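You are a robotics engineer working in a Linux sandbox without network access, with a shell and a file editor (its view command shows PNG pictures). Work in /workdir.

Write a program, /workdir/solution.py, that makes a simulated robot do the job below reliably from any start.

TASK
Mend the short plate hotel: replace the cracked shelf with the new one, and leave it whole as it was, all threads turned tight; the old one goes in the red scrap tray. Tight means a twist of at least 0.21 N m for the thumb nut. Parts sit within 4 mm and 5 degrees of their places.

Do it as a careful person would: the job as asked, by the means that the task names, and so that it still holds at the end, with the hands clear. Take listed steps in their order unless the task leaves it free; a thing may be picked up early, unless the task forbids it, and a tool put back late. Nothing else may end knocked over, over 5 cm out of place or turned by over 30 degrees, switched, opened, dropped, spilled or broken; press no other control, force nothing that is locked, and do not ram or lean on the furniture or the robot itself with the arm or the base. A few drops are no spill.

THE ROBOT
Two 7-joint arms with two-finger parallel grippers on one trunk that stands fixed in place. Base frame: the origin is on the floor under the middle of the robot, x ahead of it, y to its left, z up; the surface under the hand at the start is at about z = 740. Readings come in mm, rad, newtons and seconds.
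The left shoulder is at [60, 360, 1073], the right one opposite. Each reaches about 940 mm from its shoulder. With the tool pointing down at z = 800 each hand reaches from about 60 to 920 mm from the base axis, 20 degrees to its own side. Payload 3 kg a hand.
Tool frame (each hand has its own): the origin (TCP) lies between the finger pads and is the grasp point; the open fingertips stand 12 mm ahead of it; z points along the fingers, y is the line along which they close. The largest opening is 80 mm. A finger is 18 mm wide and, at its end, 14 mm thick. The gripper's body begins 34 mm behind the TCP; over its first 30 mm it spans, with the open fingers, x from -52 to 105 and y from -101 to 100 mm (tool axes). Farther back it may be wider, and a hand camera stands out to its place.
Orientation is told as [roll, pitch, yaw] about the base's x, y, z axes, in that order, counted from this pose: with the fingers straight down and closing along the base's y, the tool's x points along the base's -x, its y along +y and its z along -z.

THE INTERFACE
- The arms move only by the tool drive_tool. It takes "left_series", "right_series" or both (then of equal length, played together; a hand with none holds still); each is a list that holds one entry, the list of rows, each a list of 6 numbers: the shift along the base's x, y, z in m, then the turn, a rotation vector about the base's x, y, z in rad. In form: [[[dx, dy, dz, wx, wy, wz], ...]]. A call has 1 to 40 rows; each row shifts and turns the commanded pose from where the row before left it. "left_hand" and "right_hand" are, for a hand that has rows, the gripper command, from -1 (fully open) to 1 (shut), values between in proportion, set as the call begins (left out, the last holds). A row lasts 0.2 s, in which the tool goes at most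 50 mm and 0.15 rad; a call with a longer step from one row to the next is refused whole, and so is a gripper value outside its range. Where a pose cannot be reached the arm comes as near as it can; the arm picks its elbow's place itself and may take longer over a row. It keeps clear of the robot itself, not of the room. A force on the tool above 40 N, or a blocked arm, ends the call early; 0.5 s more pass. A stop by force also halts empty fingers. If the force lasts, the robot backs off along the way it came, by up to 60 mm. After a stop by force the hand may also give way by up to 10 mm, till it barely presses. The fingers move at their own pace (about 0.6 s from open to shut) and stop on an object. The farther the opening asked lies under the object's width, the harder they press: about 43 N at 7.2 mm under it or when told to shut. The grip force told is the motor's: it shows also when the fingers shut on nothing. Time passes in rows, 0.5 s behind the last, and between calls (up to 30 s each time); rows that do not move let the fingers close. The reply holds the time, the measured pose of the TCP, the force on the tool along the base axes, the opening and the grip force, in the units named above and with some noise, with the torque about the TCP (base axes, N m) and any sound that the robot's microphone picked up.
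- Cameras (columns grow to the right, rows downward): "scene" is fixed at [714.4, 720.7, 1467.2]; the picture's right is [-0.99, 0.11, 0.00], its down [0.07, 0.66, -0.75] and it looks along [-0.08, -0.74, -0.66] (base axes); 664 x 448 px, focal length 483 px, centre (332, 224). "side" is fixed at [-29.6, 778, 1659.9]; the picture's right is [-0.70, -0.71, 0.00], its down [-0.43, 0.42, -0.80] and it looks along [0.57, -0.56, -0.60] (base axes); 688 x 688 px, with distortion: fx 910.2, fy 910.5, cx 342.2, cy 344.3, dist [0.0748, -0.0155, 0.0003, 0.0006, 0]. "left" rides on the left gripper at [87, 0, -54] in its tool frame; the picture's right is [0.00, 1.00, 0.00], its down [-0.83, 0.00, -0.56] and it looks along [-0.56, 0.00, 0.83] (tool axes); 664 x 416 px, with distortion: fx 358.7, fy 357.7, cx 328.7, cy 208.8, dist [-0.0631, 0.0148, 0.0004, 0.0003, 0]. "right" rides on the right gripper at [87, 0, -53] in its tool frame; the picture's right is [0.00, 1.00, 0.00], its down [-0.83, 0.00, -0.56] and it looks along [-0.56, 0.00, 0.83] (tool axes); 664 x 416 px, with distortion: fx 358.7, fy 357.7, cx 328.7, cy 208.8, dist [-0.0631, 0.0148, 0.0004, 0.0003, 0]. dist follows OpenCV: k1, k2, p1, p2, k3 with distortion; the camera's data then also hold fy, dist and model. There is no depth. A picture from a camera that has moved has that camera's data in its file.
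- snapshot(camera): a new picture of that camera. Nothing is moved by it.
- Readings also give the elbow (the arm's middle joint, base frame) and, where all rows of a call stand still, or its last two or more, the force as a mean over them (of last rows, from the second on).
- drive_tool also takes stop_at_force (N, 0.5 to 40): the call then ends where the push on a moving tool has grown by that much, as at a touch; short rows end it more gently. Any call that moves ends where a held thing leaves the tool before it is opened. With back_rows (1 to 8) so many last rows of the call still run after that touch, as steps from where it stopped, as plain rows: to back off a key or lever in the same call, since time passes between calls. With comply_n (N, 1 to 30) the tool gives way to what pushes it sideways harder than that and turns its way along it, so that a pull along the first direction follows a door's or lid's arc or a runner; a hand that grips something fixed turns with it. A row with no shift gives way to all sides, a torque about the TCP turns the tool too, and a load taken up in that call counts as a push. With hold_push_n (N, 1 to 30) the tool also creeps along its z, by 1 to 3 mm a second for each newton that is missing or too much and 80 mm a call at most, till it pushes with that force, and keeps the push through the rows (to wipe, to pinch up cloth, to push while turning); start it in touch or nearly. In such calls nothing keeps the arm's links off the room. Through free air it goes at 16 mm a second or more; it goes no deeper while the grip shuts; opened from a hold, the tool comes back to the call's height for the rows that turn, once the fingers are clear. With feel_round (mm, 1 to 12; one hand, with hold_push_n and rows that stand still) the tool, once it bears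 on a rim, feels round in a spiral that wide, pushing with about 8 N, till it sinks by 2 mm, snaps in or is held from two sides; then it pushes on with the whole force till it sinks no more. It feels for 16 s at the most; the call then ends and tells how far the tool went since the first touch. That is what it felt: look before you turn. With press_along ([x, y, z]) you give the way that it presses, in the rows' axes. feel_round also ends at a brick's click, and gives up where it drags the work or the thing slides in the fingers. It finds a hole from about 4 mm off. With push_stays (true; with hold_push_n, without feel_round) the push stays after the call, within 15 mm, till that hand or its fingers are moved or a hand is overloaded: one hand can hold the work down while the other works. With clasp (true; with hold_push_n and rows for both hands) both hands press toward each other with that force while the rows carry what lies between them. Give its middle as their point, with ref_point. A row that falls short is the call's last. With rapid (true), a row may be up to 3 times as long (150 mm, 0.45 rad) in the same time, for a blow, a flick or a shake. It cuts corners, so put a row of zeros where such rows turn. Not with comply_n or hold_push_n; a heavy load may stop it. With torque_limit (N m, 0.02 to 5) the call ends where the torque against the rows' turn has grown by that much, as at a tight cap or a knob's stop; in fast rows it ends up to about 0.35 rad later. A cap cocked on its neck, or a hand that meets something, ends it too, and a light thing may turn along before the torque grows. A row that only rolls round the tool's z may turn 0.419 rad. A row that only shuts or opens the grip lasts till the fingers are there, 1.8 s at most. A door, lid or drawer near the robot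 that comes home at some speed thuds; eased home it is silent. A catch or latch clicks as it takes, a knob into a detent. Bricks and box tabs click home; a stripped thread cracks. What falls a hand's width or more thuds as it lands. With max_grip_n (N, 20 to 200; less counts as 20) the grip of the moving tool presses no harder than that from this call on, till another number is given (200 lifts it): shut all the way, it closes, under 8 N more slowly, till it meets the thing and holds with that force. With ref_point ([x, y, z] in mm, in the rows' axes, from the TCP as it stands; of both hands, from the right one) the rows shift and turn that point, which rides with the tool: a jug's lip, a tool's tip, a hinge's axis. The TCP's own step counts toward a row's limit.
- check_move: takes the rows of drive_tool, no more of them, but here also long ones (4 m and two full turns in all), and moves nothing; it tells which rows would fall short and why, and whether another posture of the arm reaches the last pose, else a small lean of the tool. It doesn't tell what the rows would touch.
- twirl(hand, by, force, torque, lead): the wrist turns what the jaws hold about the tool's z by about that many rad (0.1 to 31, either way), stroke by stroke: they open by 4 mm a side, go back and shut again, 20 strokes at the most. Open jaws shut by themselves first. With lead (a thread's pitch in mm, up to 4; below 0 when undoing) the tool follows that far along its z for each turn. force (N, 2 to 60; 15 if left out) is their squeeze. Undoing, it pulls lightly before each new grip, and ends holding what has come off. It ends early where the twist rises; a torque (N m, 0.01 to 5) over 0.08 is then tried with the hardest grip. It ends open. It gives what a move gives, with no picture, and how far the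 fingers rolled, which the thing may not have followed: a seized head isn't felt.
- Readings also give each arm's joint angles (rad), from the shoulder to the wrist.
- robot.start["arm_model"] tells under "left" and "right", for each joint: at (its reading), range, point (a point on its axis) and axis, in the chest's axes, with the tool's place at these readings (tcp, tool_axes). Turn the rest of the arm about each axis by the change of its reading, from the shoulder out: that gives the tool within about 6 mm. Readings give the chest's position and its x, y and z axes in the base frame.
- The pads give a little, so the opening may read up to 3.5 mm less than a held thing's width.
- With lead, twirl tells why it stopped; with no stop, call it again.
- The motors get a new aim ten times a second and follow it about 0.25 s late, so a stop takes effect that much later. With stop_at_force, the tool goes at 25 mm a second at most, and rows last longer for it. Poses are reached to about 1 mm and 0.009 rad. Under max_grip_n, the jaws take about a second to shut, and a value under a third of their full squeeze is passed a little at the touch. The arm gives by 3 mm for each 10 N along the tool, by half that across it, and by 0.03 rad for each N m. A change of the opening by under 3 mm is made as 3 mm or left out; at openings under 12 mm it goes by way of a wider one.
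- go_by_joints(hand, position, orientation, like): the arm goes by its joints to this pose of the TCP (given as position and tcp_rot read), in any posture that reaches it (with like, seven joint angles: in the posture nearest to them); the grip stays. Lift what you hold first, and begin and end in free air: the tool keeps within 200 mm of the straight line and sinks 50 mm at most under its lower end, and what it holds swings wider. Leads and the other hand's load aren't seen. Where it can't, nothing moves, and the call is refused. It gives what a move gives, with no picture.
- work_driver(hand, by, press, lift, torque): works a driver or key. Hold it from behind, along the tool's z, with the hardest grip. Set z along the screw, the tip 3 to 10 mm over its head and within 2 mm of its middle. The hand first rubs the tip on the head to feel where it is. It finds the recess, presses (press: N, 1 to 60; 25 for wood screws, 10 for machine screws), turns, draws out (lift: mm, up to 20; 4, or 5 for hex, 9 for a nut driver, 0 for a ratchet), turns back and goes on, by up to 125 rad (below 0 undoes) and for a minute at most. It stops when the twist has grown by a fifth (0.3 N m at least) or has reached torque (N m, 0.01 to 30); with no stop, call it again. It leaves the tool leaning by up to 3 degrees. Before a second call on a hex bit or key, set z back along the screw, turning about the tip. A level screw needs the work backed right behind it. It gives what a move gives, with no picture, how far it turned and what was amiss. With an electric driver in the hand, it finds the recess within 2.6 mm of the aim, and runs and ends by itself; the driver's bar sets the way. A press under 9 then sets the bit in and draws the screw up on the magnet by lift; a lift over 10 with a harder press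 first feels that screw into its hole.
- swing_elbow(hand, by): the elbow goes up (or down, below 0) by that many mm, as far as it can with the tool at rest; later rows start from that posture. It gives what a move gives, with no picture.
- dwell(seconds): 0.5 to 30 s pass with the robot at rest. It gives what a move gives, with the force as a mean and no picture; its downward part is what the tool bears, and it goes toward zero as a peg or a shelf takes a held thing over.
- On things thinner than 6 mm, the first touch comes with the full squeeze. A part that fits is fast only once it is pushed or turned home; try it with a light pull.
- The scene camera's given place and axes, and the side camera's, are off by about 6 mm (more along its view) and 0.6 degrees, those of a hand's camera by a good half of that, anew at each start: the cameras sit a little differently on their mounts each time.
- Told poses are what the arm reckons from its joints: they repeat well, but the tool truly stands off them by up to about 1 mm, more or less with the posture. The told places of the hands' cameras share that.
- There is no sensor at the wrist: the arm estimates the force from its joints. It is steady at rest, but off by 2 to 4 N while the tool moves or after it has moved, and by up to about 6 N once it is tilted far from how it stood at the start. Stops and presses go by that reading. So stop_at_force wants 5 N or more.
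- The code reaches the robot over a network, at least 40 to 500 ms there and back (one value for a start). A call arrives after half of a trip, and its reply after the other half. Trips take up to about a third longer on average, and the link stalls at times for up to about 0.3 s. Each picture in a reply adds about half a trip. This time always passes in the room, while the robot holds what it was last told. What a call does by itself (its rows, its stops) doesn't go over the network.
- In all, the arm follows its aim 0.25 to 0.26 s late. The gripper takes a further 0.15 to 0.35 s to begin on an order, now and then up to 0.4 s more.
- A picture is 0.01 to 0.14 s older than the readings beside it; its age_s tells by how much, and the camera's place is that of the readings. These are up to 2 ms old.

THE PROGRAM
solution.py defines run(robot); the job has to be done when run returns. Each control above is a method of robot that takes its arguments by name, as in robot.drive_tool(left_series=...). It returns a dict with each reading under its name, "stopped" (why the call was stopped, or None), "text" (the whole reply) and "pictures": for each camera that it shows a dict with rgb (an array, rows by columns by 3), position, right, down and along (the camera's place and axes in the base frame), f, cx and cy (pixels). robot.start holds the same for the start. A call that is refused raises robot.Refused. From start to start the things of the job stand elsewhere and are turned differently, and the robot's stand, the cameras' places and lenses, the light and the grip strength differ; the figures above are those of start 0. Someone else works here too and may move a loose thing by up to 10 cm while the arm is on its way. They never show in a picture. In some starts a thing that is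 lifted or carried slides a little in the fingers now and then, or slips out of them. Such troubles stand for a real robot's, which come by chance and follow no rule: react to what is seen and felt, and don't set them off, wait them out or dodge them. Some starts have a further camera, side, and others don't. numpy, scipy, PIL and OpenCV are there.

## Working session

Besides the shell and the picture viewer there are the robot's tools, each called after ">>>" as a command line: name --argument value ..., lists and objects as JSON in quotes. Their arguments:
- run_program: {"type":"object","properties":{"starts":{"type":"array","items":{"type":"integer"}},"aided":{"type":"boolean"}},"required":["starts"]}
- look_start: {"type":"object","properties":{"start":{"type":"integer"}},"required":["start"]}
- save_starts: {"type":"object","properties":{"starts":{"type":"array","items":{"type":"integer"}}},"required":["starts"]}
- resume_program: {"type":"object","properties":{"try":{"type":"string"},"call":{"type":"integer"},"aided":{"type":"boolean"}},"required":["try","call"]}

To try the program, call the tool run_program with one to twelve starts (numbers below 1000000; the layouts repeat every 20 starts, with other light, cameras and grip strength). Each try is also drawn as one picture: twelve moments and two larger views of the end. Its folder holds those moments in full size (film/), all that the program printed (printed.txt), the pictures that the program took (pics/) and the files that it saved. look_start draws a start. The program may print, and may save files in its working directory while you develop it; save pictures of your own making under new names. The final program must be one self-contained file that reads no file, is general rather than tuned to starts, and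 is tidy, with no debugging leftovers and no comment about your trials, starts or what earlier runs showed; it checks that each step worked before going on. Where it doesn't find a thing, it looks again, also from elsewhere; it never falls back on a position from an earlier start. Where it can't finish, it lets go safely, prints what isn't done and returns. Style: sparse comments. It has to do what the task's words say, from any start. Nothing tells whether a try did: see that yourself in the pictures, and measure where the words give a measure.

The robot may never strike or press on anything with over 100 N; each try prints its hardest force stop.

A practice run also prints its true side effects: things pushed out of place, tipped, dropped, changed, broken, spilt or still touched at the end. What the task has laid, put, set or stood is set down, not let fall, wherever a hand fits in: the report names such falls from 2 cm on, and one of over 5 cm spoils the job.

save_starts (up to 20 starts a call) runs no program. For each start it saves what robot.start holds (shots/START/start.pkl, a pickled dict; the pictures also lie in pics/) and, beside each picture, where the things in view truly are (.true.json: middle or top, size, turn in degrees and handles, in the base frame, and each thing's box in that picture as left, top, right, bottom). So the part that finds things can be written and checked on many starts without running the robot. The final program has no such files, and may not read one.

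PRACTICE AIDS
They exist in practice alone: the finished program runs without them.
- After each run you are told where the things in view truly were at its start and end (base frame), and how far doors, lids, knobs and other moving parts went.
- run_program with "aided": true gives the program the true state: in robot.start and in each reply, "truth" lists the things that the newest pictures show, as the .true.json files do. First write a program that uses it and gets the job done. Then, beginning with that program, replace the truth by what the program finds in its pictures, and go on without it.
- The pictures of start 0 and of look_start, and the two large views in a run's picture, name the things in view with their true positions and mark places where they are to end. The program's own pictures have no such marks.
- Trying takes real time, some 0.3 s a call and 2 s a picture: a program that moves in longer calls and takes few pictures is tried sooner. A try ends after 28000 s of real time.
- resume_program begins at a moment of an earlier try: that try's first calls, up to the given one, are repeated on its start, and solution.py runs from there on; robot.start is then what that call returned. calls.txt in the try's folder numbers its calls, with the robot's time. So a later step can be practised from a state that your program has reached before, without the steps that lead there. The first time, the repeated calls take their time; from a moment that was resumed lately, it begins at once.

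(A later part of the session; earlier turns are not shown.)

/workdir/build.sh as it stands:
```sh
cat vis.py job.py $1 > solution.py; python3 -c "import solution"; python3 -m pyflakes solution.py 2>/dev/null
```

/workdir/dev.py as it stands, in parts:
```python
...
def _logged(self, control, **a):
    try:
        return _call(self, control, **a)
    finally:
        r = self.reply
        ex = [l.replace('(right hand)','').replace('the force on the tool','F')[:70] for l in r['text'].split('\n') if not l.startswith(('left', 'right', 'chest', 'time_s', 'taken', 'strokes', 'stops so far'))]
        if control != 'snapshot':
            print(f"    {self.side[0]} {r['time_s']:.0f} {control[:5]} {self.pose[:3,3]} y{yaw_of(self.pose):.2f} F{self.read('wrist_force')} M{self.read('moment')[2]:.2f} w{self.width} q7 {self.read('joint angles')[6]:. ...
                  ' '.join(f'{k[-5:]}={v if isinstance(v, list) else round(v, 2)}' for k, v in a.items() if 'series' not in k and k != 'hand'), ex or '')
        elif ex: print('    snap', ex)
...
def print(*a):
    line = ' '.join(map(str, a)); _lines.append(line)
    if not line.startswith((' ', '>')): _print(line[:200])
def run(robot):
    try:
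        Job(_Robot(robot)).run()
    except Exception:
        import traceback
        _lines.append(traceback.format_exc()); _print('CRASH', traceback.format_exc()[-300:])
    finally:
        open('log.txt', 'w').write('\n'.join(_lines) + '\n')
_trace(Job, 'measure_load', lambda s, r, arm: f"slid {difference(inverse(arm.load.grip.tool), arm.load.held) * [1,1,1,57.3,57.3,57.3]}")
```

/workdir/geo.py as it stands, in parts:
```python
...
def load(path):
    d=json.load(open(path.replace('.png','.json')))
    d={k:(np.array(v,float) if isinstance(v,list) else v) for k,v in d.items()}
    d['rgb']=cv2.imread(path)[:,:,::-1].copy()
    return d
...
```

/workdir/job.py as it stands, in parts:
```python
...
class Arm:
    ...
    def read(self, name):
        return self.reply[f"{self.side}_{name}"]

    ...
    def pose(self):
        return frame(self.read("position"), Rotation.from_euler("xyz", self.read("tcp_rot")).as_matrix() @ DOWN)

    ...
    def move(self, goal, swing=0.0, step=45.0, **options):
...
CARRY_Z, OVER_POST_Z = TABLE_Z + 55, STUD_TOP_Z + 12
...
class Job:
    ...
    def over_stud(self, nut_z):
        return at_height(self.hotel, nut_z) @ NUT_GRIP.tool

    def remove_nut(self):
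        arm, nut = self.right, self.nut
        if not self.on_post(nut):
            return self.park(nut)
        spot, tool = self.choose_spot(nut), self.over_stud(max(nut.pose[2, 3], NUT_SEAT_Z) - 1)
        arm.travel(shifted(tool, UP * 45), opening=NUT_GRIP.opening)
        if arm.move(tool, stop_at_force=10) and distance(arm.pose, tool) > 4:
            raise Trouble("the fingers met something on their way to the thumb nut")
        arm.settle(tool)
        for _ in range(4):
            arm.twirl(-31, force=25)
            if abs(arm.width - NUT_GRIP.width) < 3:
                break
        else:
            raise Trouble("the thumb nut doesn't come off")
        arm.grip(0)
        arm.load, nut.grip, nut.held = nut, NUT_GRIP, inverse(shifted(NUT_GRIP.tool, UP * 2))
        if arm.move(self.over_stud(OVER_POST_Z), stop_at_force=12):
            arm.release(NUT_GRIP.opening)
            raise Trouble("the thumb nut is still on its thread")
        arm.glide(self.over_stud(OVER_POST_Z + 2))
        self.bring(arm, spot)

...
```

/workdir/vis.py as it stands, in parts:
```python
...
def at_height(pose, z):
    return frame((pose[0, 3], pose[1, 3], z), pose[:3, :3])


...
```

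```bash
cd /workdir; sed -n 1,70p runs/020_start24/log.txt | cut -c1-260; echo ------; sed -n 20,60p runs/020_start1/log.txt | cut -c1-260
```

```text
> find_hotel
      T shelf [575.0, -21.0, 777.0] -90.0 0
      T shelf [575.0, -21.0, 812.0] -90.0 0
      T new shelf [483.0, 268.0, 757.0] -144.0 0
      T shelf [575.0, -21.0, 882.0] -90.0 0
      T thumb nut [575.0, -105.0, 910.0] -90.0 0
      T cracked shelf [575.0, -21.0, 847.0] -90.0 0
      T red scrap tray [595.0, -310.0, 755.0] -90.0 0
      T blue well insert [540.0, 420.0, 753.0] -90.0 0
      T green well insert [615.0, 420.0, 753.0] -90.0 0
    l 3 drive [ 443.   456.9 1070. ] y0.00 F[0.9, 0.1, -0.4] M0.07 w79.9 q7 -0.17 e369  
    r 5 drive [ 544.8 -102.9 1069.4] y0.00 F[1.5, 1.0, -1.3] M-0.21 w79.9 q7 0.49 e-321 _hand=-1.0 
      T green well insert [540.0, 492.0, 753.0] -90.0 0
      T yellow well insert [540.0, 565.0, 753.0] -90.0 0
      T blue well insert [615.0, 492.0, 753.0] -90.0 0
      T yellow well insert [615.0, 565.0, 753.0] -90.0 0
      T deep lid [725.0, 495.0, 764.0] -88.0 0
    r 7 drive [ 575.3 -103.9  964.8] y-0.00 F[0.9, 0.1, -1.4] M-0.23 w79.9 q7 0.51 e-309  
    r 11 drive [ 575.3 -103.9  965.2] y1.48 F[1.1, 0.6, -0.2] M-0.24 w79.9 q7 -0.94 e-318  
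    r 18 drive [ 575.9 -137.   951.3] y-1.57 F[0.9, 0.9, -2.4] M-0.08 w79.9 q7 1.05 e-339  
    r 20 drive [ 575.9 -136.9  974.4] y-1.57 F[1.5, 0.6, -1.4] M0.05 w79.9 q7 1.09 e-339  
    r 25 drive [ 506.  -303.6 1069.8] y-0.00 F[2.4, 0.1, -1.3] M-0.35 w79.9 q7 0.08 e-341 _hand=-1.0 
  = find_tray [ 595.2 -309.9  744. ] h90.0 t0.0
> remove_nut
    r 28 drive [ 295.3 -175.5 1069.5] y0.00 F[0.6, 2.1, -2.4] M-0.09 w79.9 q7 0.35 e-365 _hand=-1.0 
  = choose_spot thumb nut [-290.  125.] hotel [ 574.7 -104.   865. ] h90.2 t0.0 mount [-0.5 -1.9 -0.7]
    r 31 drive [ 573.9 -103.6  973.9] y0.00 F[0.7, 0.2, -0.9] M-0.26 w58.1 q7 0.56 e-325 _hand=-0.45 
    r 32 drive [ 574.6 -104.5  959.8] y0.00 F[0.9, 0.8, -1.5] M-0.30 w58.1 q7 0.57 e-325 _hand=-0.45 
    r 35 drive [ 574.6 -103.7  913.5] y0.00 F[1.5, 0.8, -0.6] M-0.13 w58.1 q7 0.61 e-324 force=10 
    r 104 twirl [ 575.3 -104.5  917.6] y-1.92 F[1.1, 1.2, -1.2] M-0.10 w48.6 q7 -3.53 e-392 by=-31 lead=-1.25 force=25 ['fingers rolled: -16.93']
    r 168 twirl [ 574.9 -105.   920.2] y-1.90 F[1.0, 1.1, -1.5] M-0.28 w48.3 q7 -3.59 e-373 by=-31 lead=-1.25 force=25 ['fingers rolled: -12.566']
    r 216 twirl [ 574.6 -104.9  926.6] y-1.90 F[1.3, 0.6, -1.8] M-0.10 w31.3 q7 -3.63 e-366 by=-31 lead=-1.25 force=25 ['fingers rolled: -9.425', 'stopped: it has come off its thread and is still held']
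    r 217 drive [ 574.6 -104.9  926.5] y-1.90 F[1.3, 0.7, -1.7] M-0.09 w31.3 q7 -3.63 e-366 _hand=1.0 
    r 218 drive [ 574.6 -104.9  926.5] y-1.90 F[1.2, 0.7, -1.8] M-0.10 w31.3 q7 -3.63 e-366 _hand=1.0 
    r 220 drive [ 571.9 -102.8  929. ] y-1.60 F[1.0, 0.9, -2.4] M-0.25 w31.3 q7 -3.64 e-451 force=12 ['the right forearm leant on something, up to 110 N', 'stopped in row 4 : the arm was blocked (forearm on something outside);']
    r 221 drive [ 572.  -102.8  928.9] y-1.60 F[1.1, 0.9, -2.3] M-0.26 w58.3 q7 -3.64 e-451 _hand=-0.45 ['the right forearm leant on something, up to 5 N']
    r 222 drive [ 572.  -102.9  928.9] y-1.60 F[1.1, 0.8, -2.3] M-0.26 w58.3 q7 -3.64 e-451 _hand=-0.45 ['heard: thud']
Trying to take the thumb nut off: the thumb nut is still on its thread.
> let_go
    r 224 drive [ 570.3 -100.1  939.3] y-1.59 F[1.8, 0.4, -1.5] M-0.15 w58.3 q7 -3.65 e-452  ['the right forearm leant on something, up to 26 N', 'stopped in row 2 : the arm was blocked; the commanded pose is now the ']
Letting go: the right arm was stopped.
> find thumb nut
    r 226 drive [569.  -86.3 943.6] y-1.59 F[1.3, 0.6, -1.1] M0.03 w58.3 q7 -3.63 e-445  ['the right forearm leant on something, up to 35 N', 'stopped in row 2 : the arm was blocked (forearm on something outside);']
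Trying to take the thumb nut off: the right arm was stopped.
> let_go
    r 227 drive [569.1 -86.5 974.3] y-1.59 F[1.8, 1.3, -1.3] M-0.15 w58.3 q7 -3.64 e-450  
> find thumb nut
    r 234 drive [ 480.9 -146.9 1069.7] y-0.00 F[1.6, 2.0, -2.7] M-0.26 w79.9 q7 0.67 e-420 _hand=-1.0 
      T shelf [574.0, -21.0, 777.0] -89.0 1
      T shelf [575.0, -21.0, 881.0] -90.0 1
      T thumb nut [617.0, 171.0, 756.0] -89.0 90
      T cracked shelf [575.0, -21.0, 846.0] -90.0 1
    r 237 drive [ 571.6  -57.7 1069.4] y0.00 F[1.7, 1.2, -1.1] M-0.03 w79.9 q7 0.41 e-257 _hand=-1.0 
  = find_near False lie 0 [ 572.1 -102.9  912. ] h-1.5 t0.7
  = candidates ['[883.2   8.2 752. ] h0.0 t0.0', '[535.9 446.2 752. ] h0.0 t0.0', '[610.2 446.1 752. ] h0.0 t0.0', '[537.2 515.4 752. ] h0.0 t0.0', '[610.8 516.4 752. ] h0.0 t0.0']
    r 240 drive [719.1 -70.1 974.5] y-0.00 F[0.3, 1.7, -1.4] M-0.13 w79.9 q7 0.15 e-182 _hand=-1.0 
    r 242 drive [703.5 -37.2 975.5] y0.00 F[1.1, 1.5, -1.5] M-0.07 w79.9 q7 0.20 e-171 _hand=-1.0 
  = find_near True lie 1 [853.4  29.6 794.2] h126.1 t0.0
> remove_nut
> park thumb nut
    r 246 drive [ 422.5 -129.2 1038.2] y0.01 F[0.7, 0.4, -0.3] M-0.18 w79.9 q7 0.81 e-440 _hand=-1.0 ['the right forearm leant on something, up to 88 N', 'stopped in row 9 : the arm was blocked (forearm on something outside);']
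Trying to take the thumb nut off: the right arm was stopped.
> let_go
> find thumb nut
    r 248 drive [706.8 -43.4 973.9] y0.00 F[-0.1, 0.7, -2.0] M-0.13 w79.9 q7 0.21 e-178 _hand=-1.0 
    r 250 drive [691.5 -13.8 974.5] y0.00 F[1.1, 0.6, -2.1] M-0.14 w79.9 q7 0.25 e-169 _hand=-1.0 
  = find_near True lie 1 [852.2  29.2 795.4] h126.1 t0.0
> remove_nut
> park thumb nut
    r 253 drive [ 415.9 -123.4 1039.4] y-0.00 F[1.1, 1.1, -1.5] M-0.21 w79.9 q7 0.87 e-450 _hand=-1.0 ['the right forearm leant on something, up to 94 N', 'stopped in row 9 : F passed its limit at 40 N (the readings are from a']
------
    r 16 drive [ 777.5 -140.9  951.1] y-1.57 F[-0.5, 3.3, 2.0] M0.05 w80.1 q7 1.32 e-344  
    r 18 drive [ 777.4 -140.5  974.3] y-1.57 F[-1.1, 1.7, 1.7] M-0.07 w80.1 q7 1.34 e-344  
    r 22 drive [ 706.2 -304.  1069.2] y-0.01 F[0.2, 2.2, 0.4] M-0.06 w80.1 q7 0.13 e-358 _hand=-1.0 
  = find_tray [ 797.7 -310.6  744. ] h89.7 t0.0
> remove_nut
    r 24 drive [ 494.2 -174.8 1069.7] y0.00 F[-0.5, 1.0, 0.7] M0.11 w80.1 q7 0.34 e-334 _hand=-1.0 
  = choose_spot thumb nut [-290.  125.] hotel [ 775.3 -104.2  865. ] h90.0 t0.0 mount [-1.  -0.3 -1.5]
    r 27 drive [ 776.1 -103.4  974.8] y-0.00 F[-0.2, 1.3, 0.3] M0.01 w58.0 q7 0.44 e-290 _hand=-0.45 
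    r 28 drive [ 775.2 -104.6  958.7] y-0.00 F[0.8, 1.4, 0.7] M0.11 w58.0 q7 0.44 e-291 _hand=-0.45 
    r 30 drive [ 775.4 -104.2  914.3] y-0.00 F[0.2, 0.3, 1.6] M0.07 w58.0 q7 0.45 e-290 force=10 
    r 101 twirl [ 775.1 -104.9  916.9] y-2.26 F[0.1, 2.3, 0.7] M0.04 w48.4 q7 -3.44 e-328 by=-31 lead=-1.25 force=25 ['fingers rolled: -16.581']
    r 166 twirl [ 774.7 -104.9  919.1] y-2.43 F[-0.1, 1.3, 1.1] M0.10 w48.7 q7 -3.29 e-321 by=-31 lead=-1.25 force=25 ['fingers rolled: -12.392']
    r 213 twirl [ 775.4 -105.2  925.8] y-2.43 F[1.4, 1.1, 0.2] M0.04 w31.6 q7 -3.29 e-321 by=-31 lead=-1.25 force=25 ['fingers rolled: -9.425', 'stopped: it has come off its thread and is still held']
    r 214 drive [ 775.4 -105.2  925.7] y-2.43 F[1.4, 1.2, 0.2] M0.04 w31.4 q7 -3.29 e-321 _hand=1.0 
    r 215 drive [ 775.4 -105.2  925.7] y-2.43 F[1.4, 1.2, 0.1] M0.05 w31.4 q7 -3.29 e-321 _hand=1.0 
    r 217 drive [ 775.4 -105.4  929.6] y-1.86 F[-0.8, 0.3, 0.1] M0.04 w31.4 q7 -3.64 e-378 force=12 
    r 224 drive [ 775.7 -105.2  942.1] y0.01 F[0.5, 2.6, -0.3] M0.04 w31.4 q7 0.76 e-376  
> carry right 
  = route -1,-0,186,90 -1,120,186,90 -1,120,20,90 -1,120,20,90 -245,120,20,90 -245,120,20,90 -290,125,20,90
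    r 226 drive [ 775.6 -105.1  944.2] y0.01 F[0.6, 2.2, -0.6] M-0.05 w31.4 q7 0.76 e-376 force=20 
    r 229 drive [670.3 -91.7 941.9] y-0.00 F[0.7, 1.0, 0.1] M0.00 w31.4 q7 1.03 e-454  ['the right upper arm leant on something, up to 42 N', 'stopped in row 8 : the arm was blocked (upper arm on something outside']
Trying to take the thumb nut off: the right arm was stopped.
> let_go
    r 230 drive [670.3 -91.5 949.6] y-0.00 F[0.8, 0.9, -0.3] M0.04 w31.4 q7 1.03 e-454 force=20 
    r 231 drive [670.3 -91.5 949.5] y-0.00 F[0.8, 0.9, -0.3] M0.04 w31.4 q7 1.03 e-454 _hand=1.0 
    r 232 drive [670.3 -91.6 949.5] y-0.00 F[0.8, 0.9, -0.3] M0.03 w31.4 q7 1.03 e-454 _hand=1.0 
> carry right 
  = route 13,105,186,90 13,120,186,90 13,120,20,90 13,120,20,90 -245,120,20,90 -245,120,20,90 -290,125,20,90
    r 233 drive [670.3 -91.5 944.1] y-0.00 F[0.3, 0.5, 0.2] M0.04 w31.4 q7 1.03 e-454  
    r 234 drive [655.  -91.1 943.5] y-0.00 F[-0.4, 0.7, 0.6] M-0.01 w31.4 q7 1.05 e-464  ['the right upper arm leant on something, up to 11 N']
    r 235 drive [655.2 -90.3 931.9] y-0.00 F[-0.4, 1.0, 0.8] M0.09 w31.4 q7 1.06 e-464  ['the right upper arm leant on something, up to 28 N', 'stopped in row 3 : the arm was blocked (upper arm on something outside']
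Letting go: the right arm was stopped.
    r 237 drive [655.4 -90.9 892.1] y-0.00 F[0.8, 0.8, 0.5] M0.11 w31.4 q7 1.07 e-464 force=6 ['the right upper arm leant on something, up to 26 N', 'stopped in row 2 : the arm was blocked (upper arm on something outside']
    r 239 drive [655.6 -90.9 892.7] y-0.00 F[1.0, 1.0, 0.3] M0.04 w58.5 q7 1.07 e-464 _hand=-0.45 ['the right upper arm leant on something, up to 7 N', 'heard: thud']
    r 240 drive [655.6 -90.9 892.7] y-0.00 F[1.0, 0.9, 0.4] M0.03 w58.5 q7 1.07 e-464 _hand=-0.45 
    r 241 drive [655.5 -92.  974.5] y-0.00 F[0.3, 0.9, -0.2] M-0.02 w58.5 q7 1.04 e-462  ['the right upper arm leant on something, up to 5 N']
> find thumb nut
    r 242 drive [649.9 -90.5 976.5] y-0.00 F[1.2, 0.9, -0.2] M0.12 w80.1 q7 1.05 e-463 _hand=-1.0 ['the right upper arm leant on something, up to 46 N', 'stopped in row 2 : the arm was blocked (upper arm on something outside']
Trying to take the thumb nut off: the right arm was stopped.
> let_go
> find thumb nut
```

```bash
cd /workdir; grep -n "def remove_nut" -A32 old/job_v1.py; grep -n "def twirl" -A10 old/job_v1.py; grep -n "def move" -A16 old/job_v1.py
```

```text
145:    def twirl(self, by, **options):
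146-        """Returns why it stopped, if it did, and how far the fingers rolled."""
147-        stopped = self.call("twirl", hand=self.side, by=by, lead=math.copysign(PITCH, by), **options)
148-        return stopped or "", abs(self.reply.get("fingers rolled", 0.0))
149-
150-
151-# ---------------------------------------------------------------- parts and grips
152-
153-class Grip:
154-    """The tool's pose on a part, where it comes from, and how wide the fingers open for it."""
155-
73:    def move(self, goal, swing=0.0, step=45.0, **options):
74-        poses = between(self.pose, goal, swing, step)
75-        rows = [[*map(float, (b[:3, 3] - a[:3, 3]) / 1000), *map(float, rotvec(b[:3, :3] @ a[:3, :3].T))]
76-                for a, b in zip(poses, poses[1:])]
77-        touched = self.drive(rows + [STILL], **options)
78-        if not touched and distance(self.pose, goal) > 12:
79-            raise Trouble(f"the {self.side} arm fell short")
80-        return touched
81-
82-    def shift(self, offset, **options):
83-        return self.move(shifted(self.pose, offset), **options)
84-
85-    def settle(self, goal):
86-        for _ in range(4):
87-            error = difference(self.pose, goal)
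88-            if np.linalg.norm(error[:3]) < 0.7 and np.linalg.norm(error[3:]) < 0.006:
89-                break
```

```bash
cd /workdir; grep -n "def unscrew\|def take_nut\|def nut_off\|twirl(-" -B12 -A22 old/job_v1.py | sed -n 1,70p; for d in runs/017_start*; do echo -n "$d: "; grep -o "^    r .* e-[0-9]*" $d/log.txt | sed 's/.* e//' | sort -n | head -1 | tr '\n' ' '; grep -c "leant" $d/log.txt;  done; cat kin.py
```

```text
537-    def over_stud(self, nut_z):
538-        return at_height(self.hotel, nut_z) @ NUT_GRIP.tool
539-
540-    def undo_nut(self):
541-        arm, nut = self.right, self.nut
542-        nut.pose, nut.grip = at_height(self.hotel, NUT_SEAT_Z), NUT_GRIP
543-        self.choose_spot(nut)
544-        arm.travel(nut.pose @ NUT_GRIP.standoff, opening=NUT_GRIP.opening)
545-        if arm.move(self.over_stud(NUT_SEAT_Z - 1), stop_at_force=10):
546-            raise Trouble("the fingers met something on their way to the thumb nut")
547-        arm.settle(self.over_stud(NUT_SEAT_Z - 1))
548-        for _ in range(5):
549:            arm.twirl(-31, force=25)
550-            if abs(arm.width - nut.width) < 3:
551-                arm.grip(0)
552-                arm.load, nut.held = nut, inverse(arm.pose) @ at_height(self.hotel, arm.pose[2, 3] - 17)
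553-                return
554-        raise Trouble("the thumb nut doesn't come off")
555-
556-    def park_nut(self):
557-        arm, nut = self.right, self.nut
558-        if arm.load is nut:
559-            if arm.move(at_height(arm.pose, OVER_POST_Z + 20), stop_at_force=12):
560-                raise Trouble("the thumb nut is stuck on its stud")
561-            arm.glide(self.over_stud(OVER_POST_Z + 5))
562-            nut.held = frame(nut.held[:3, 3], inverse(NUT_GRIP.tool)[:3, :3])
563-        elif self.on_post(nut):
564-            self.take(arm, nut, NUT_GRIP)
565-        else:
566-            return
567-        self.carry(arm, nut.spot)
568-        self.set_down(arm, nut.spot)
569-
570-    def park_top(self):
571-        if self.on_post(self.top):
runs/017_start22: -406 0
runs/017_start23: -519 0
runs/017_start24: -396 0
runs/017_start25: -401 0
runs/017_start27: -425 0
runs/017_start29: -388 0
runs/017_start31: -383 0
runs/017_start32: -426 0
runs/017_start33: -394 0
runs/017_start34: -378 0
runs/017_start36: -388 0
runs/017_start39: -437 0
import pickle,numpy as np,math
from scipy.spatial.transform import Rotation as Rot
from base import *
class Kin:
    def __init__(s,m,chest=(0,0,1073)):
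        s.q0=np.array(m['at']); s.lim=np.array(m['range']); s.pt=np.array(m['point'])+chest; s.ax=np.array(m['axis']); s.ax/=np.linalg.norm(s.ax,axis=1)[:,None]
        s.tcp=np.array(m['tcp'])+chest; s.R=np.array(m['tool_axes']).T
    def fk(s,q):
        R=np.eye(3); t=np.zeros(3); P=[];A=[]
        for i in range(7):
            p=R@s.pt[i]+t; a=R@s.ax[i]; P.append(p); A.append(a)
            Q=cv2.Rodrigues(a*(q[i]-s.q0[i]))[0]
            R=Q@R; t=Q@(t-p)+p
        return R@s.tcp+t,R@s.R,np.array(P),np.array(A)
    def ik(s,p,R,q,q3=None):
        q=np.array(q,float)
        if q3 is not None: q[2]=q3
        for it in range(80):
            x,Q,P,A=s.fk(q)
            e=np.r_[(p-x)/300,cv2.Rodrigues(R@Q.T)[0].ravel()]
            if np.abs(e).max()<1e-4: return q,P
            J=np.r_[np.cross(A,x-P).T/300,A.T]
            if q3 is not None: J[:,2]=0
            d=J.T@np.linalg.solve(J@J.T+1e-3*np.eye(6),e)
            q+=d*min(1,0.3/np.abs(d).max())
        return None,None
m=pickle.load(open('shots/0/start.pkl','rb'))['arm_model']
KR=Kin(m['right']); KL=Kin(m['left'])
if __name__=='__main__':
    np.set_printoptions(precision=2,suppress=True,linewidth=150)
    x,Q,P,A=KR.fk([-0.592, 0.829, 1.138, 1.801, -0.726, 0.909, -3.599]); print(x,P[3],P[4])
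    for (px,py) in [(575,-105),(575,-205),(675,-105),(775,-105)]:
        for name,p,R in [('G1 post',[px,py,860],tilted(math.pi/2,0.75)),('G1 park',[px-160,py-50,765],tilted(math.pi/2,0.75)),('G1 tray',[px+20,py-290,770],tilted(math.pi/2,0.75))]:
            for q3 in (-0.4,0,0.4):
                q,P=KR.ik(np.array(p,float),R,[0.1,0.2,0,2,-0.6,1.3,1.6],q3)
                print(px,py,name,q3,None if q is None else (q,P[3].round(),P[4].round(),P[6].round()))
```

```bash
cd /workdir; head -5 runs/020_start24/calls.txt | cut -c1-300; ls runs/020_start24; for s in 23 39 32 27 22; do d=runs/017_start$s; grep -m1 -o "hotel \[[^]]*\]" $d/log.txt; grep "^    r .* e-\(4[0-9][0-9]\|5[0-9][0-9]\)" $d/log.txt | cut -c1-120 | head -12; done
```

```text
1 0.2 s snapshot
2 2.8 s drive_tool
3 4.9 s drive_tool
4 5.2 s snapshot
5 7.2 s drive_tool
calls.txt
film
film.png
log.txt
pics
printed.txt
solution.py
hotel [ 574.9 -204.4  865. ]
    r 221 drive [ 574.6 -205.   946.5] y-2.08 F[0.5, -0.7, -1.9] M0.02 w31.3 q7 -3.64 e-402 {'stop_at_force': 12} 
    r 233 drive [ 454.6 -464.8  794.6] y0.01 F[-0.7, 0.0, 0.1] M0.10 w31.3 q7 -0.12 e-422  
    r 235 drive [ 454.8 -464.9  761.1] y0.00 F[0.3, 0.0, 0.0] M0.14 w31.3 q7 -0.06 e-432  
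    r 236 drive [ 455.  -464.7  754.3] y0.01 F[-1.1, 0.6, 0.2] M0.25 w31.3 q7 -0.05 e-433 {'stop_at_force': 6} ['stopped
    r 238 drive [ 455.  -464.7  754.3] y0.00 F[-1.2, 0.6, 0.6] M0.25 w58.2 q7 -0.05 e-433 {'right_hand': -0.449999999999
    r 239 drive [ 455.  -464.7  754.3] y0.00 F[-1.2, 0.6, 0.5] M0.27 w58.2 q7 -0.05 e-433  
    r 241 drive [ 454.5 -465.2  799.2] y0.00 F[-0.2, 0.5, 0.4] M0.06 w58.2 q7 -0.12 e-420  
    r 266 drive [ 337.3 -496.8  810. ] y0.01 F[-0.6, 0.0, -1.1] M0.19 w35.7 q7 -0.54 e-400  
    r 268 drive [ 337.7 -496.6  775.2] y0.01 F[-0.2, 0.1, -1.3] M0.11 w35.7 q7 -0.41 e-434  
    r 270 drive [ 338.1 -496.9  769.8] y0.01 F[0.6, 0.1, 0.9] M0.16 w35.7 q7 -0.40 e-437 {'stop_at_force': 6} ['stopped 
    r 271 drive [ 338.  -495.5  769.8] y0.01 F[0.8, -0.1, 0.8] M0.28 w57.8 q7 -0.40 e-437 {'right_hand': -0.449999999999
    r 272 drive [ 338.  -495.5  769.8] y0.01 F[0.8, -0.1, 0.8] M0.28 w57.8 q7 -0.40 e-437  
hotel [ 624.9 -154.3  865. ]
    r 337 drive [ 646.6 -437.1  831.9] y0.01 F[-1.6, 0.3, -0.1] M-0.07 w35.7 q7 -0.02 e-417  
    r 338 drive [ 647.4 -437.2  815. ] y0.01 F[0.1, 0.5, -0.3] M-0.05 w35.7 q7 -0.01 e-419  
    r 340 drive [ 646.5 -435.8  780.2] y0.01 F[-1.5, 0.7, 1.0] M0.05 w35.7 q7 0.00 e-422  
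    r 341 drive [ 646.5 -436.1  774.4] y0.01 F[-2.0, 0.7, 1.4] M-0.03 w35.7 q7 0.01 e-422 {'stop_at_force': 6} ['stopped
    r 342 drive [ 646.5 -436.2  774.4] y0.01 F[-1.7, 0.5, 1.3] M-0.02 w45.8 q7 0.01 e-422 {'right_hand': -0.149999999999
    r 344 drive [ 646.5 -436.1  774.4] y0.01 F[-1.7, 0.2, 1.3] M-0.02 w45.8 q7 0.01 e-422  
    r 345 drive [ 646.8 -435.9  818.7] y0.01 F[-1.5, 0.6, 0.2] M-0.05 w45.8 q7 -0.01 e-418  
    r 494 drive [ 386.9 -445.3  770.1] y0.01 F[-1.2, -0.3, 1.7] M-0.11 w58.0 q7 0.02 e-420 {'stop_at_force': 10} 
    r 495 drive [ 388.1 -445.9  770. ] y0.01 F[-2.7, 0.7, 0.3] M-0.06 w58.0 q7 0.02 e-421  
    r 497 drive [ 388.1 -445.9  770. ] y0.00 F[-2.5, 0.4, 4.5] M-0.04 w35.7 q7 0.02 e-420 {'right_hand': 1.0} 
    r 498 drive [ 388.1 -446.   770. ] y0.00 F[-1.2, -0.9, 0.1] M-0.10 w35.7 q7 0.03 e-420  
    r 500 drive [ 388.2 -446.8  784.7] y0.00 F[-0.1, 0.2, -1.8] M-0.17 w35.7 q7 -0.01 e-416 {'stop_at_force': 20} 
hotel [ 625.2 -155.2  865. ]
    r 104 twirl [ 624.6 -155.8  917.7] y-2.09 F[0.8, 0.5, 0.6] M0.03 w48.4 q7 -3.50 e-403 {'by': -31, 'lead': -1.25, 'fo
    r 327 drive [ 646.5 -436.3  831.4] y-0.00 F[-0.6, 0.8, -1.5] M0.00 w35.6 q7 -0.02 e-420  
    r 328 drive [ 647.1 -437.1  814.7] y-0.00 F[-0.8, -0.3, -0.8] M0.02 w35.6 q7 -0.01 e-422  
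    r 330 drive [ 646.1 -437.7  780.4] y0.01 F[-0.9, 0.0, 0.1] M0.06 w35.6 q7 -0.01 e-425  
    r 332 drive [ 645.6 -437.9  774. ] y0.01 F[0.5, 0.7, 0.4] M0.07 w35.6 q7 -0.00 e-426 {'stop_at_force': 6} ['stopped 
    r 333 drive [ 645.5 -437.9  774. ] y0.01 F[-0.1, 0.4, 0.2] M0.07 w45.6 q7 -0.00 e-426 {'right_hand': -0.149999999999
    r 334 drive [ 645.6 -437.9  774. ] y0.01 F[-0.2, 0.4, 0.3] M0.06 w45.6 q7 -0.00 e-426  
    r 335 drive [ 645.5 -437.   818.8] y0.01 F[0.1, -0.2, 0.4] M0.06 w45.6 q7 -0.02 e-421  
    r 442 drive [ 387.7 -447.1  769.9] y0.02 F[-0.5, 1.0, -0.1] M0.12 w58.0 q7 -0.12 e-413 {'stop_at_force': 10} 
    r 443 drive [ 387.5 -446.7  769.8] y0.02 F[0.3, 1.8, -1.8] M0.11 w35.6 q7 -0.11 e-412 {'right_hand': 1.0} 
    r 444 drive [ 387.4 -446.8  769.8] y0.02 F[-3.1, 0.5, 5.9] M0.10 w35.6 q7 -0.11 e-412  
    r 446 drive [ 387.7 -446.9  784.5] y0.02 F[-0.7, 0.0, -0.9] M-0.04 w35.6 q7 -0.07 e-410 {'stop_at_force': 20} 
hotel [ 574.6 -155.   865. ]
    r 227 twirl [ 575.1 -155.7  927.1] y-1.91 F[-0.3, 0.9, -0.4] M-0.01 w31.5 q7 -3.60 e-414 {'by': -31, 'lead': -1.25, 
    r 228 drive [ 575.1 -155.7  927.1] y-1.91 F[-0.1, 0.9, -0.4] M0.02 w31.0 q7 -3.60 e-414 {'right_hand': 1.0} 
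    r 229 drive [ 575.1 -155.7  927.1] y-1.91 F[-0.1, 0.7, -0.5] M0.01 w31.0 q7 -3.60 e-414  
    r 231 drive [ 574.6 -155.6  946.6] y-1.91 F[-0.5, -0.4, -0.3] M-0.18 w31.0 q7 -3.59 e-425 {'stop_at_force': 12} 
    r 246 drive [ 452.1 -415.3  805.2] y-0.00 F[0.7, -0.8, 1.1] M0.00 w30.1 q7 0.00 e-400  
    r 248 drive [ 452.5 -414.4  771.9] y-0.00 F[-0.1, -0.7, -0.7] M-0.02 w30.1 q7 0.08 e-408  
    r 251 drive [ 453.  -414.7  764.3] y-0.00 F[0.4, -0.9, -1.4] M0.07 w30.1 q7 0.09 e-409 {'stop_at_force': 6} ['stoppe
    r 252 drive [ 452.9 -414.7  764.3] y-0.00 F[0.3, -0.8, -1.4] M0.08 w58.3 q7 0.09 e-409 {'right_hand': -0.44999999999
    r 253 drive [ 453.  -414.8  764.3] y-0.00 F[0.3, -0.7, -1.6] M0.06 w58.3 q7 0.09 e-409  
hotel [ 624.9 -104.4  865. ]
    r 348 drive [ 648.5 -386.8  774.2] y0.01 F[0.2, 0.5, 1.1] M0.15 w35.7 q7 0.07 e-400 {'stop_at_force': 6} ['stopped i
    r 350 drive [ 648.5 -386.7  774.1] y0.01 F[0.3, 0.5, 1.1] M0.15 w45.6 q7 0.08 e-400 {'right_hand': -0.14999999999999
    r 351 drive [ 648.5 -386.7  774.1] y0.01 F[0.3, 0.5, 1.1] M0.15 w45.6 q7 0.08 e-400  
    r 490 drive [ 506.1 -365.5  800.6] y0.01 F[1.8, -0.2, -0.8] M0.22 w57.6 q7 0.21 e-402 {'right_hand': -0.449999999999
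    r 492 drive [ 506.6 -364.3  799.8] y0.01 F[0.7, -0.5, -0.6] M0.16 w57.6 q7 0.23 e-400  
    r 494 drive [ 506.2 -365.9  754.7] y0.01 F[0.4, 0.2, 1.5] M0.10 w57.6 q7 0.30 e-406 {'stop_at_force': 10} 
    r 496 drive [ 506.1 -365.9  754.6] y0.01 F[0.4, 0.2, 1.5] M0.10 w31.2 q7 0.30 e-406 {'right_hand': 1.0} 
    r 497 drive [ 506.2 -366.   754.7] y0.01 F[0.4, 0.1, 1.5] M0.09 w31.2 q7 0.30 e-406  
    r 498 drive [ 506.6 -365.8  769.7] y0.01 F[-0.4, -0.3, -0.4] M0.04 w31.2 q7 0.27 e-406 {'stop_at_force': 20} 
```

```bash
cd /workdir; python3 -c "
import pickle
m=pickle.load(open('shots/0/start.pkl','rb'))['arm_model']
import pprint; pprint.pprint(m['right'],width=160)
for s in range(20):
    d=pickle.load(open(f'shots/{s}/start.pkl','rb'))
    print(s,d['right_joint angles'],d['right_position'],d['right_elbow'],d['chest position'])
"
```

```text
{'at': [0.17, -0.44384, 0.12008, 2.22128, 0.05236, 1.36275, 0.26756],
 'axis': [[0.0, 0.0, 1.0],
          [-0.1692, 0.9856, 0.0],
          [-0.4233, -0.0727, 0.9031],
          [-0.2746, 0.9602, -0.0514],
          [0.9434, 0.2587, -0.2077],
          [-0.2645, 0.9644, -0.0002],
          [-0.0011, -0.0004, -1.0]],
 'point': [[60.0, -360.0, 0.0],
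           [60.0, -360.0, 0.0],
           [-73.7, -383.0, 285.4],
           [-2.5, -360.7, 320.6],
           [375.1, -252.7, 321.4],
           [375.1, -252.7, 321.4],
           [459.8, -229.5, 214.3]],
 'range': [[-2.86234, 2.86234], [-1.72788, 1.72788], [-2.86234, 2.86234], [0.10472, 3.03687], [-2.86234, 2.86234], [-0.57596, 3.12414], [-3.64774, 2.07694]],
 'slides': [False, False, False, False, False, False, False],
 'tcp': [459.7, -229.5, 114.3],
 'tool_axes': [[-1.0, -0.0001, 0.0011], [-0.0001, 1.0, -0.0004], [-0.0011, -0.0004, -1.0]]}
0 [0.169, -0.443, 0.12, 2.222, 0.052, 1.363, 0.267] [459.7, -229.4, 1187.2] [-2.8, -361.0, 1394.0] [0.1, -0.1, 1073.0]
1 [0.094, -0.14, 0.091, 1.89, 0.012, 1.389, 0.183] [569.0, -260.6, 1202.7] [96.0, -349.1, 1397.1] [0.0, -0.0, 1073.1]
2 [0.049, -0.117, -0.019, 1.925, -0.003, 1.333, 0.031] [585.5, -345.4, 1179.3] [104.9, -359.1, 1396.2] [0.0, -0.0, 1073.1]
3 [-0.112, -0.335, -0.003, 2.339, -0.002, 1.138, -0.115] [502.4, -412.0, 1105.2] [35.1, -357.0, 1398.9] [0.0, 0.0, 1072.9]
4 [0.04, -0.25, 0.07, 2.149, 0.019, 1.244, 0.103] [536.5, -303.9, 1147.1] [61.0, -354.1, 1399.9] [-0.2, -0.0, 1073.0]
5 [0.049, -0.051, 0.044, 1.815, 0.002, 1.379, 0.091] [604.6, -309.2, 1193.4] [125.9, -352.8, 1393.1] [-0.2, 0.1, 1073.0]
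6 [0.126, -0.48, 0.101, 2.307, 0.049, 1.312, 0.202] [456.3, -260.1, 1165.5] [-13.0, -361.2, 1390.8] [-0.0, -0.0, 1073.1]
7 [0.028, -0.349, 0.072, 2.239, 0.023, 1.25, 0.082] [505.7, -312.1, 1148.3] [28.8, -355.0, 1397.9] [0.1, -0.0, 1072.8]
8 [-0.009, -0.309, -0.01, 2.152, -0.003, 1.3, -0.019] [522.1, -369.8, 1168.3] [41.9, -361.0, 1399.1] [0.0, -0.1, 1073.0]
9 [0.075, -0.19, 0.063, 2.147, 0.012, 1.187, 0.131] [550.6, -289.6, 1123.4] [81.2, -353.1, 1399.0] [0.2, 0.0, 1073.1]
10 [0.094, -0.065, 0.094, 1.878, 0.007, 1.328, 0.187] [593.2, -256.6, 1174.3] [120.9, -346.0, 1393.9] [0.0, 0.0, 1073.0]
11 [0.086, -0.258, 0.073, 2.044, 0.019, 1.354, 0.152] [533.7, -279.8, 1191.3] [58.0, -353.9, 1400.0] [-0.0, -0.1, 1072.9]
12 [0.033, -0.487, 0.016, 2.241, 0.007, 1.388, 0.045] [465.1, -339.4, 1194.2] [-15.0, -361.2, 1390.9] [-0.1, 0.1, 1072.8]
13 [0.115, 0.12, 0.087, 1.838, -0.012, 1.183, 0.206] [643.2, -243.0, 1101.1] [178.0, -339.0, 1377.0] [-0.0, 0.2, 1073.0]
14 [0.089, 0.024, 0.042, 1.749, -0.002, 1.368, 0.131] [626.0, -285.3, 1183.5] [150.0, -348.1, 1387.3] [0.1, 0.1, 1072.9]
15 [0.106, -0.311, 0.112, 2.227, 0.037, 1.223, 0.201] [507.8, -254.3, 1139.0] [40.9, -353.0, 1398.9] [0.1, -0.1, 1073.1]
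16 [0.051, -0.38, 0.079, 2.33, 0.031, 1.19, 0.113] [490.6, -299.3, 1124.0] [19.0, -355.9, 1396.9] [0.1, 0.0, 1073.1]
17 [0.056, -0.335, 0.077, 2.238, 0.026, 1.239, 0.12] [507.4, -295.5, 1144.0] [34.1, -355.2, 1398.0] [0.1, -0.2, 1073.0]
18 [0.105, -0.424, 0.093, 2.436, 0.042, 1.127, 0.171] [467.3, -274.4, 1097.3] [5.0, -358.0, 1395.0] [-0.2, 0.2, 1073.0]
19 [0.075, -0.487, 0.079, 2.391, 0.038, 1.236, 0.133] [458.1, -292.9, 1135.3] [-14.9, -359.1, 1391.0] [0.3, -0.0, 1072.9]
```

```bash
cd /workdir; python3 - <<'E'
import re
s=open('job.py').read()
s=s.replace("""        if arm.move(self.over_stud(OVER_POST_Z), stop_at_force=12):
            arm.release""","""        if arm.move(at_height(arm.pose, OVER_POST_Z + 17), stop_at_force=12):
            arm.release""")
open('job.py','w').write(s)
d=open('dev.py').read()
d=d.replace("""        if control != 'snapshot':
""","""        if control != 'snapshot':
            _J.append(dict(side=self.side, control=control, a=a, q=self.read('joint angles'), pose=self.pose.tolist(), elbow=self.read('elbow'), t=r['time_s']))
""")
d=d.replace("_T = {}","_T = {}; _J = []")
d=d.replace("""q7 {self.read('joint angles')[6]:.2f} e""","""q{self.read('joint angles')[0]:.1f},{self.read('joint angles')[2]:.1f},{self.read('joint angles')[6]:.2f} e""")
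d=d.replace("""        open('log.txt', 'w')""","""        import json; json.dump(_J, open('joints.json', 'w'))
        open('log.txt', 'w')""")
open('dev.py','w').write(d)
E
sh build.sh dev.py
```

```text
(no output)
```

>>> run_program --starts '[24,1]' --aided true

```text
start 24: the program ran to its end; ended at 875 s after 283 calls; force stops 0; side effects: none; picture: runs/021_start24/film.png
truly, at the start (base frame, mm): shelf middle [575.0, -21.0, 777.0], turned -90.0 degrees; shelf middle [575.0, -21.0, 812.0], turned -90.0 degrees; new shelf middle [483.0, 268.0, 757.0], turned -144.0 degrees; shelf middle [575.0, -21.0, 882.0], turned -90.0 degrees; thumb nut middle [575.0, -105.0, 910.0], turned -90.0 degrees; cracked shelf middle [575.0, -21.0, 847.0], turned -90.0 degrees; scrap top [595.0, -310.0, 744.0], turned -90.0 degrees; red scrap tray middle [595.0, -310.0, 755.0], turned -90.0 degrees; blue well insert middle [540.0, 420.0, 753.0], turned -90.0 degrees; green well insert middle [615.0, 420.0, 753.0], turned -90.0 degrees
truly, at the end (base frame, mm): shelf middle [575.0, -21.0, 777.0], turned -90.0 degrees; shelf middle [575.0, -21.0, 812.0], turned -90.0 degrees; new shelf middle [575.0, -21.0, 847.0], turned -90.0 degrees; shelf middle [575.0, -21.0, 882.0], turned -90.0 degrees; thumb nut middle [575.0, -105.0, 910.0], turned 116.0 degrees; cracked shelf middle [601.0, -301.0, 761.0], turned -92.0 degrees; scrap top [595.0, -310.0, 744.0], turned -90.0 degrees; blue well insert middle [540.0, 420.0, 753.0], turned -90.0 degrees; green well insert middle [540.0, 492.0, 753.0], turned -90.0 degrees; yellow well insert middle [540.0, 565.0, 753.0], turned -90.0 degrees; green well insert middle [615.0, 420.0, 753.0],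 turned -90.0 degrees; blue well insert middle [615.0, 492.0, 753.0], turned -90.0 degrees; yellow well insert middle [615.0, 565.0, 753.0], turned -90.0 degrees; deep lid middle [725.0, 495.0, 764.0], turned -88.0 degrees
Trying to put the top shelf aside: the top shelf slipped out of the fingers.
Trying to put the cracked shelf in the scrap tray: the cracked shelf is not where it was.
Trying to fit the new shelf: the new shelf slipped out of the fingers.
The thumb nut withstands 0.33 N m.
The hotel is mended and the cracked shelf is in the scrap tray.

start 1: the program ran to its end; ended at 711 s after 317 calls; force stops 0; side effects: pressed on wallx- with the arm or base; picture: runs/021_start1/film.png
truly, at the start (base frame, mm): shelf middle [775.0, -21.0, 777.0], turned -90.0 degrees; shelf middle [775.0, -21.0, 812.0], turned -90.0 degrees; new shelf middle [728.0, 273.0, 757.0], turned 5.0 degrees; shelf middle [775.0, -21.0, 882.0], turned -90.0 degrees; thumb nut middle [775.0, -105.0, 910.0], turned -90.0 degrees; cracked shelf middle [775.0, -21.0, 847.0], turned -90.0 degrees; scrap top [795.0, -310.0, 744.0], turned -90.0 degrees
truly, at the end (base frame, mm): shelf middle [775.0, -21.0, 776.0], turned -90.0 degrees; shelf middle [775.0, -21.0, 811.0], turned -90.0 degrees; new shelf middle [728.0, 273.0, 757.0], turned 5.0 degrees; shelf middle [530.0, -301.0, 757.0], turned -89.0 degrees; thumb nut middle [649.0, -394.0, 749.0], turned 72.0 degrees; cracked shelf middle [600.0, -11.0, 757.0], turned -90.0 degrees; scrap top [795.0, -310.0, 744.0], turned -90.0 degrees; blue well insert middle [740.0, 420.0, 753.0], turned -90.0 degrees; green well insert middle [740.0, 492.0, 753.0], turned -90.0 degrees; yellow well insert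 middle [740.0, 565.0, 753.0], turned -90.0 degrees; green well insert middle [815.0, 420.0, 753.0], turned -90.0 degrees; blue well insert middle [815.0, 492.0, 753.0], turned -90.0 degrees; red scrap tray middle [795.0, -310.0, 755.0], turned -90.0 degrees; yellow well insert middle [815.0, 565.0, 753.0], turned -90.0 degrees; deep lid middle [925.0, 495.0, 764.0], turned -88.0 degrees
Trying to put the cracked shelf in the scrap tray: the right arm was stopped.
Trying to put the cracked shelf in the scrap tray: the right arm was stopped.
Trying to put the cracked shelf in the scrap tray: the right arm was stopped.
Trying to put the cracked shelf in the scrap tray: the cracked shelf slipped out of the fingers.
Trying to put the cracked shelf in the scrap tray: the right arm was stopped.
Letting go: the right arm was stopped.
Trying to put the cracked shelf in the scrap tray: the right arm was stopped.
Trying to put the cracked shelf in the scrap tray: the right arm was stopped.
Trying to put the cracked shelf in the scrap tray: the right arm was stopped.
Not done: put the cracked shelf in the scrap tray; fit the new shelf; put the top shelf back; screw the thumb nut on tight; see that the cracked shelf is still in the tray
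Letting go: the right arm was stopped.
```

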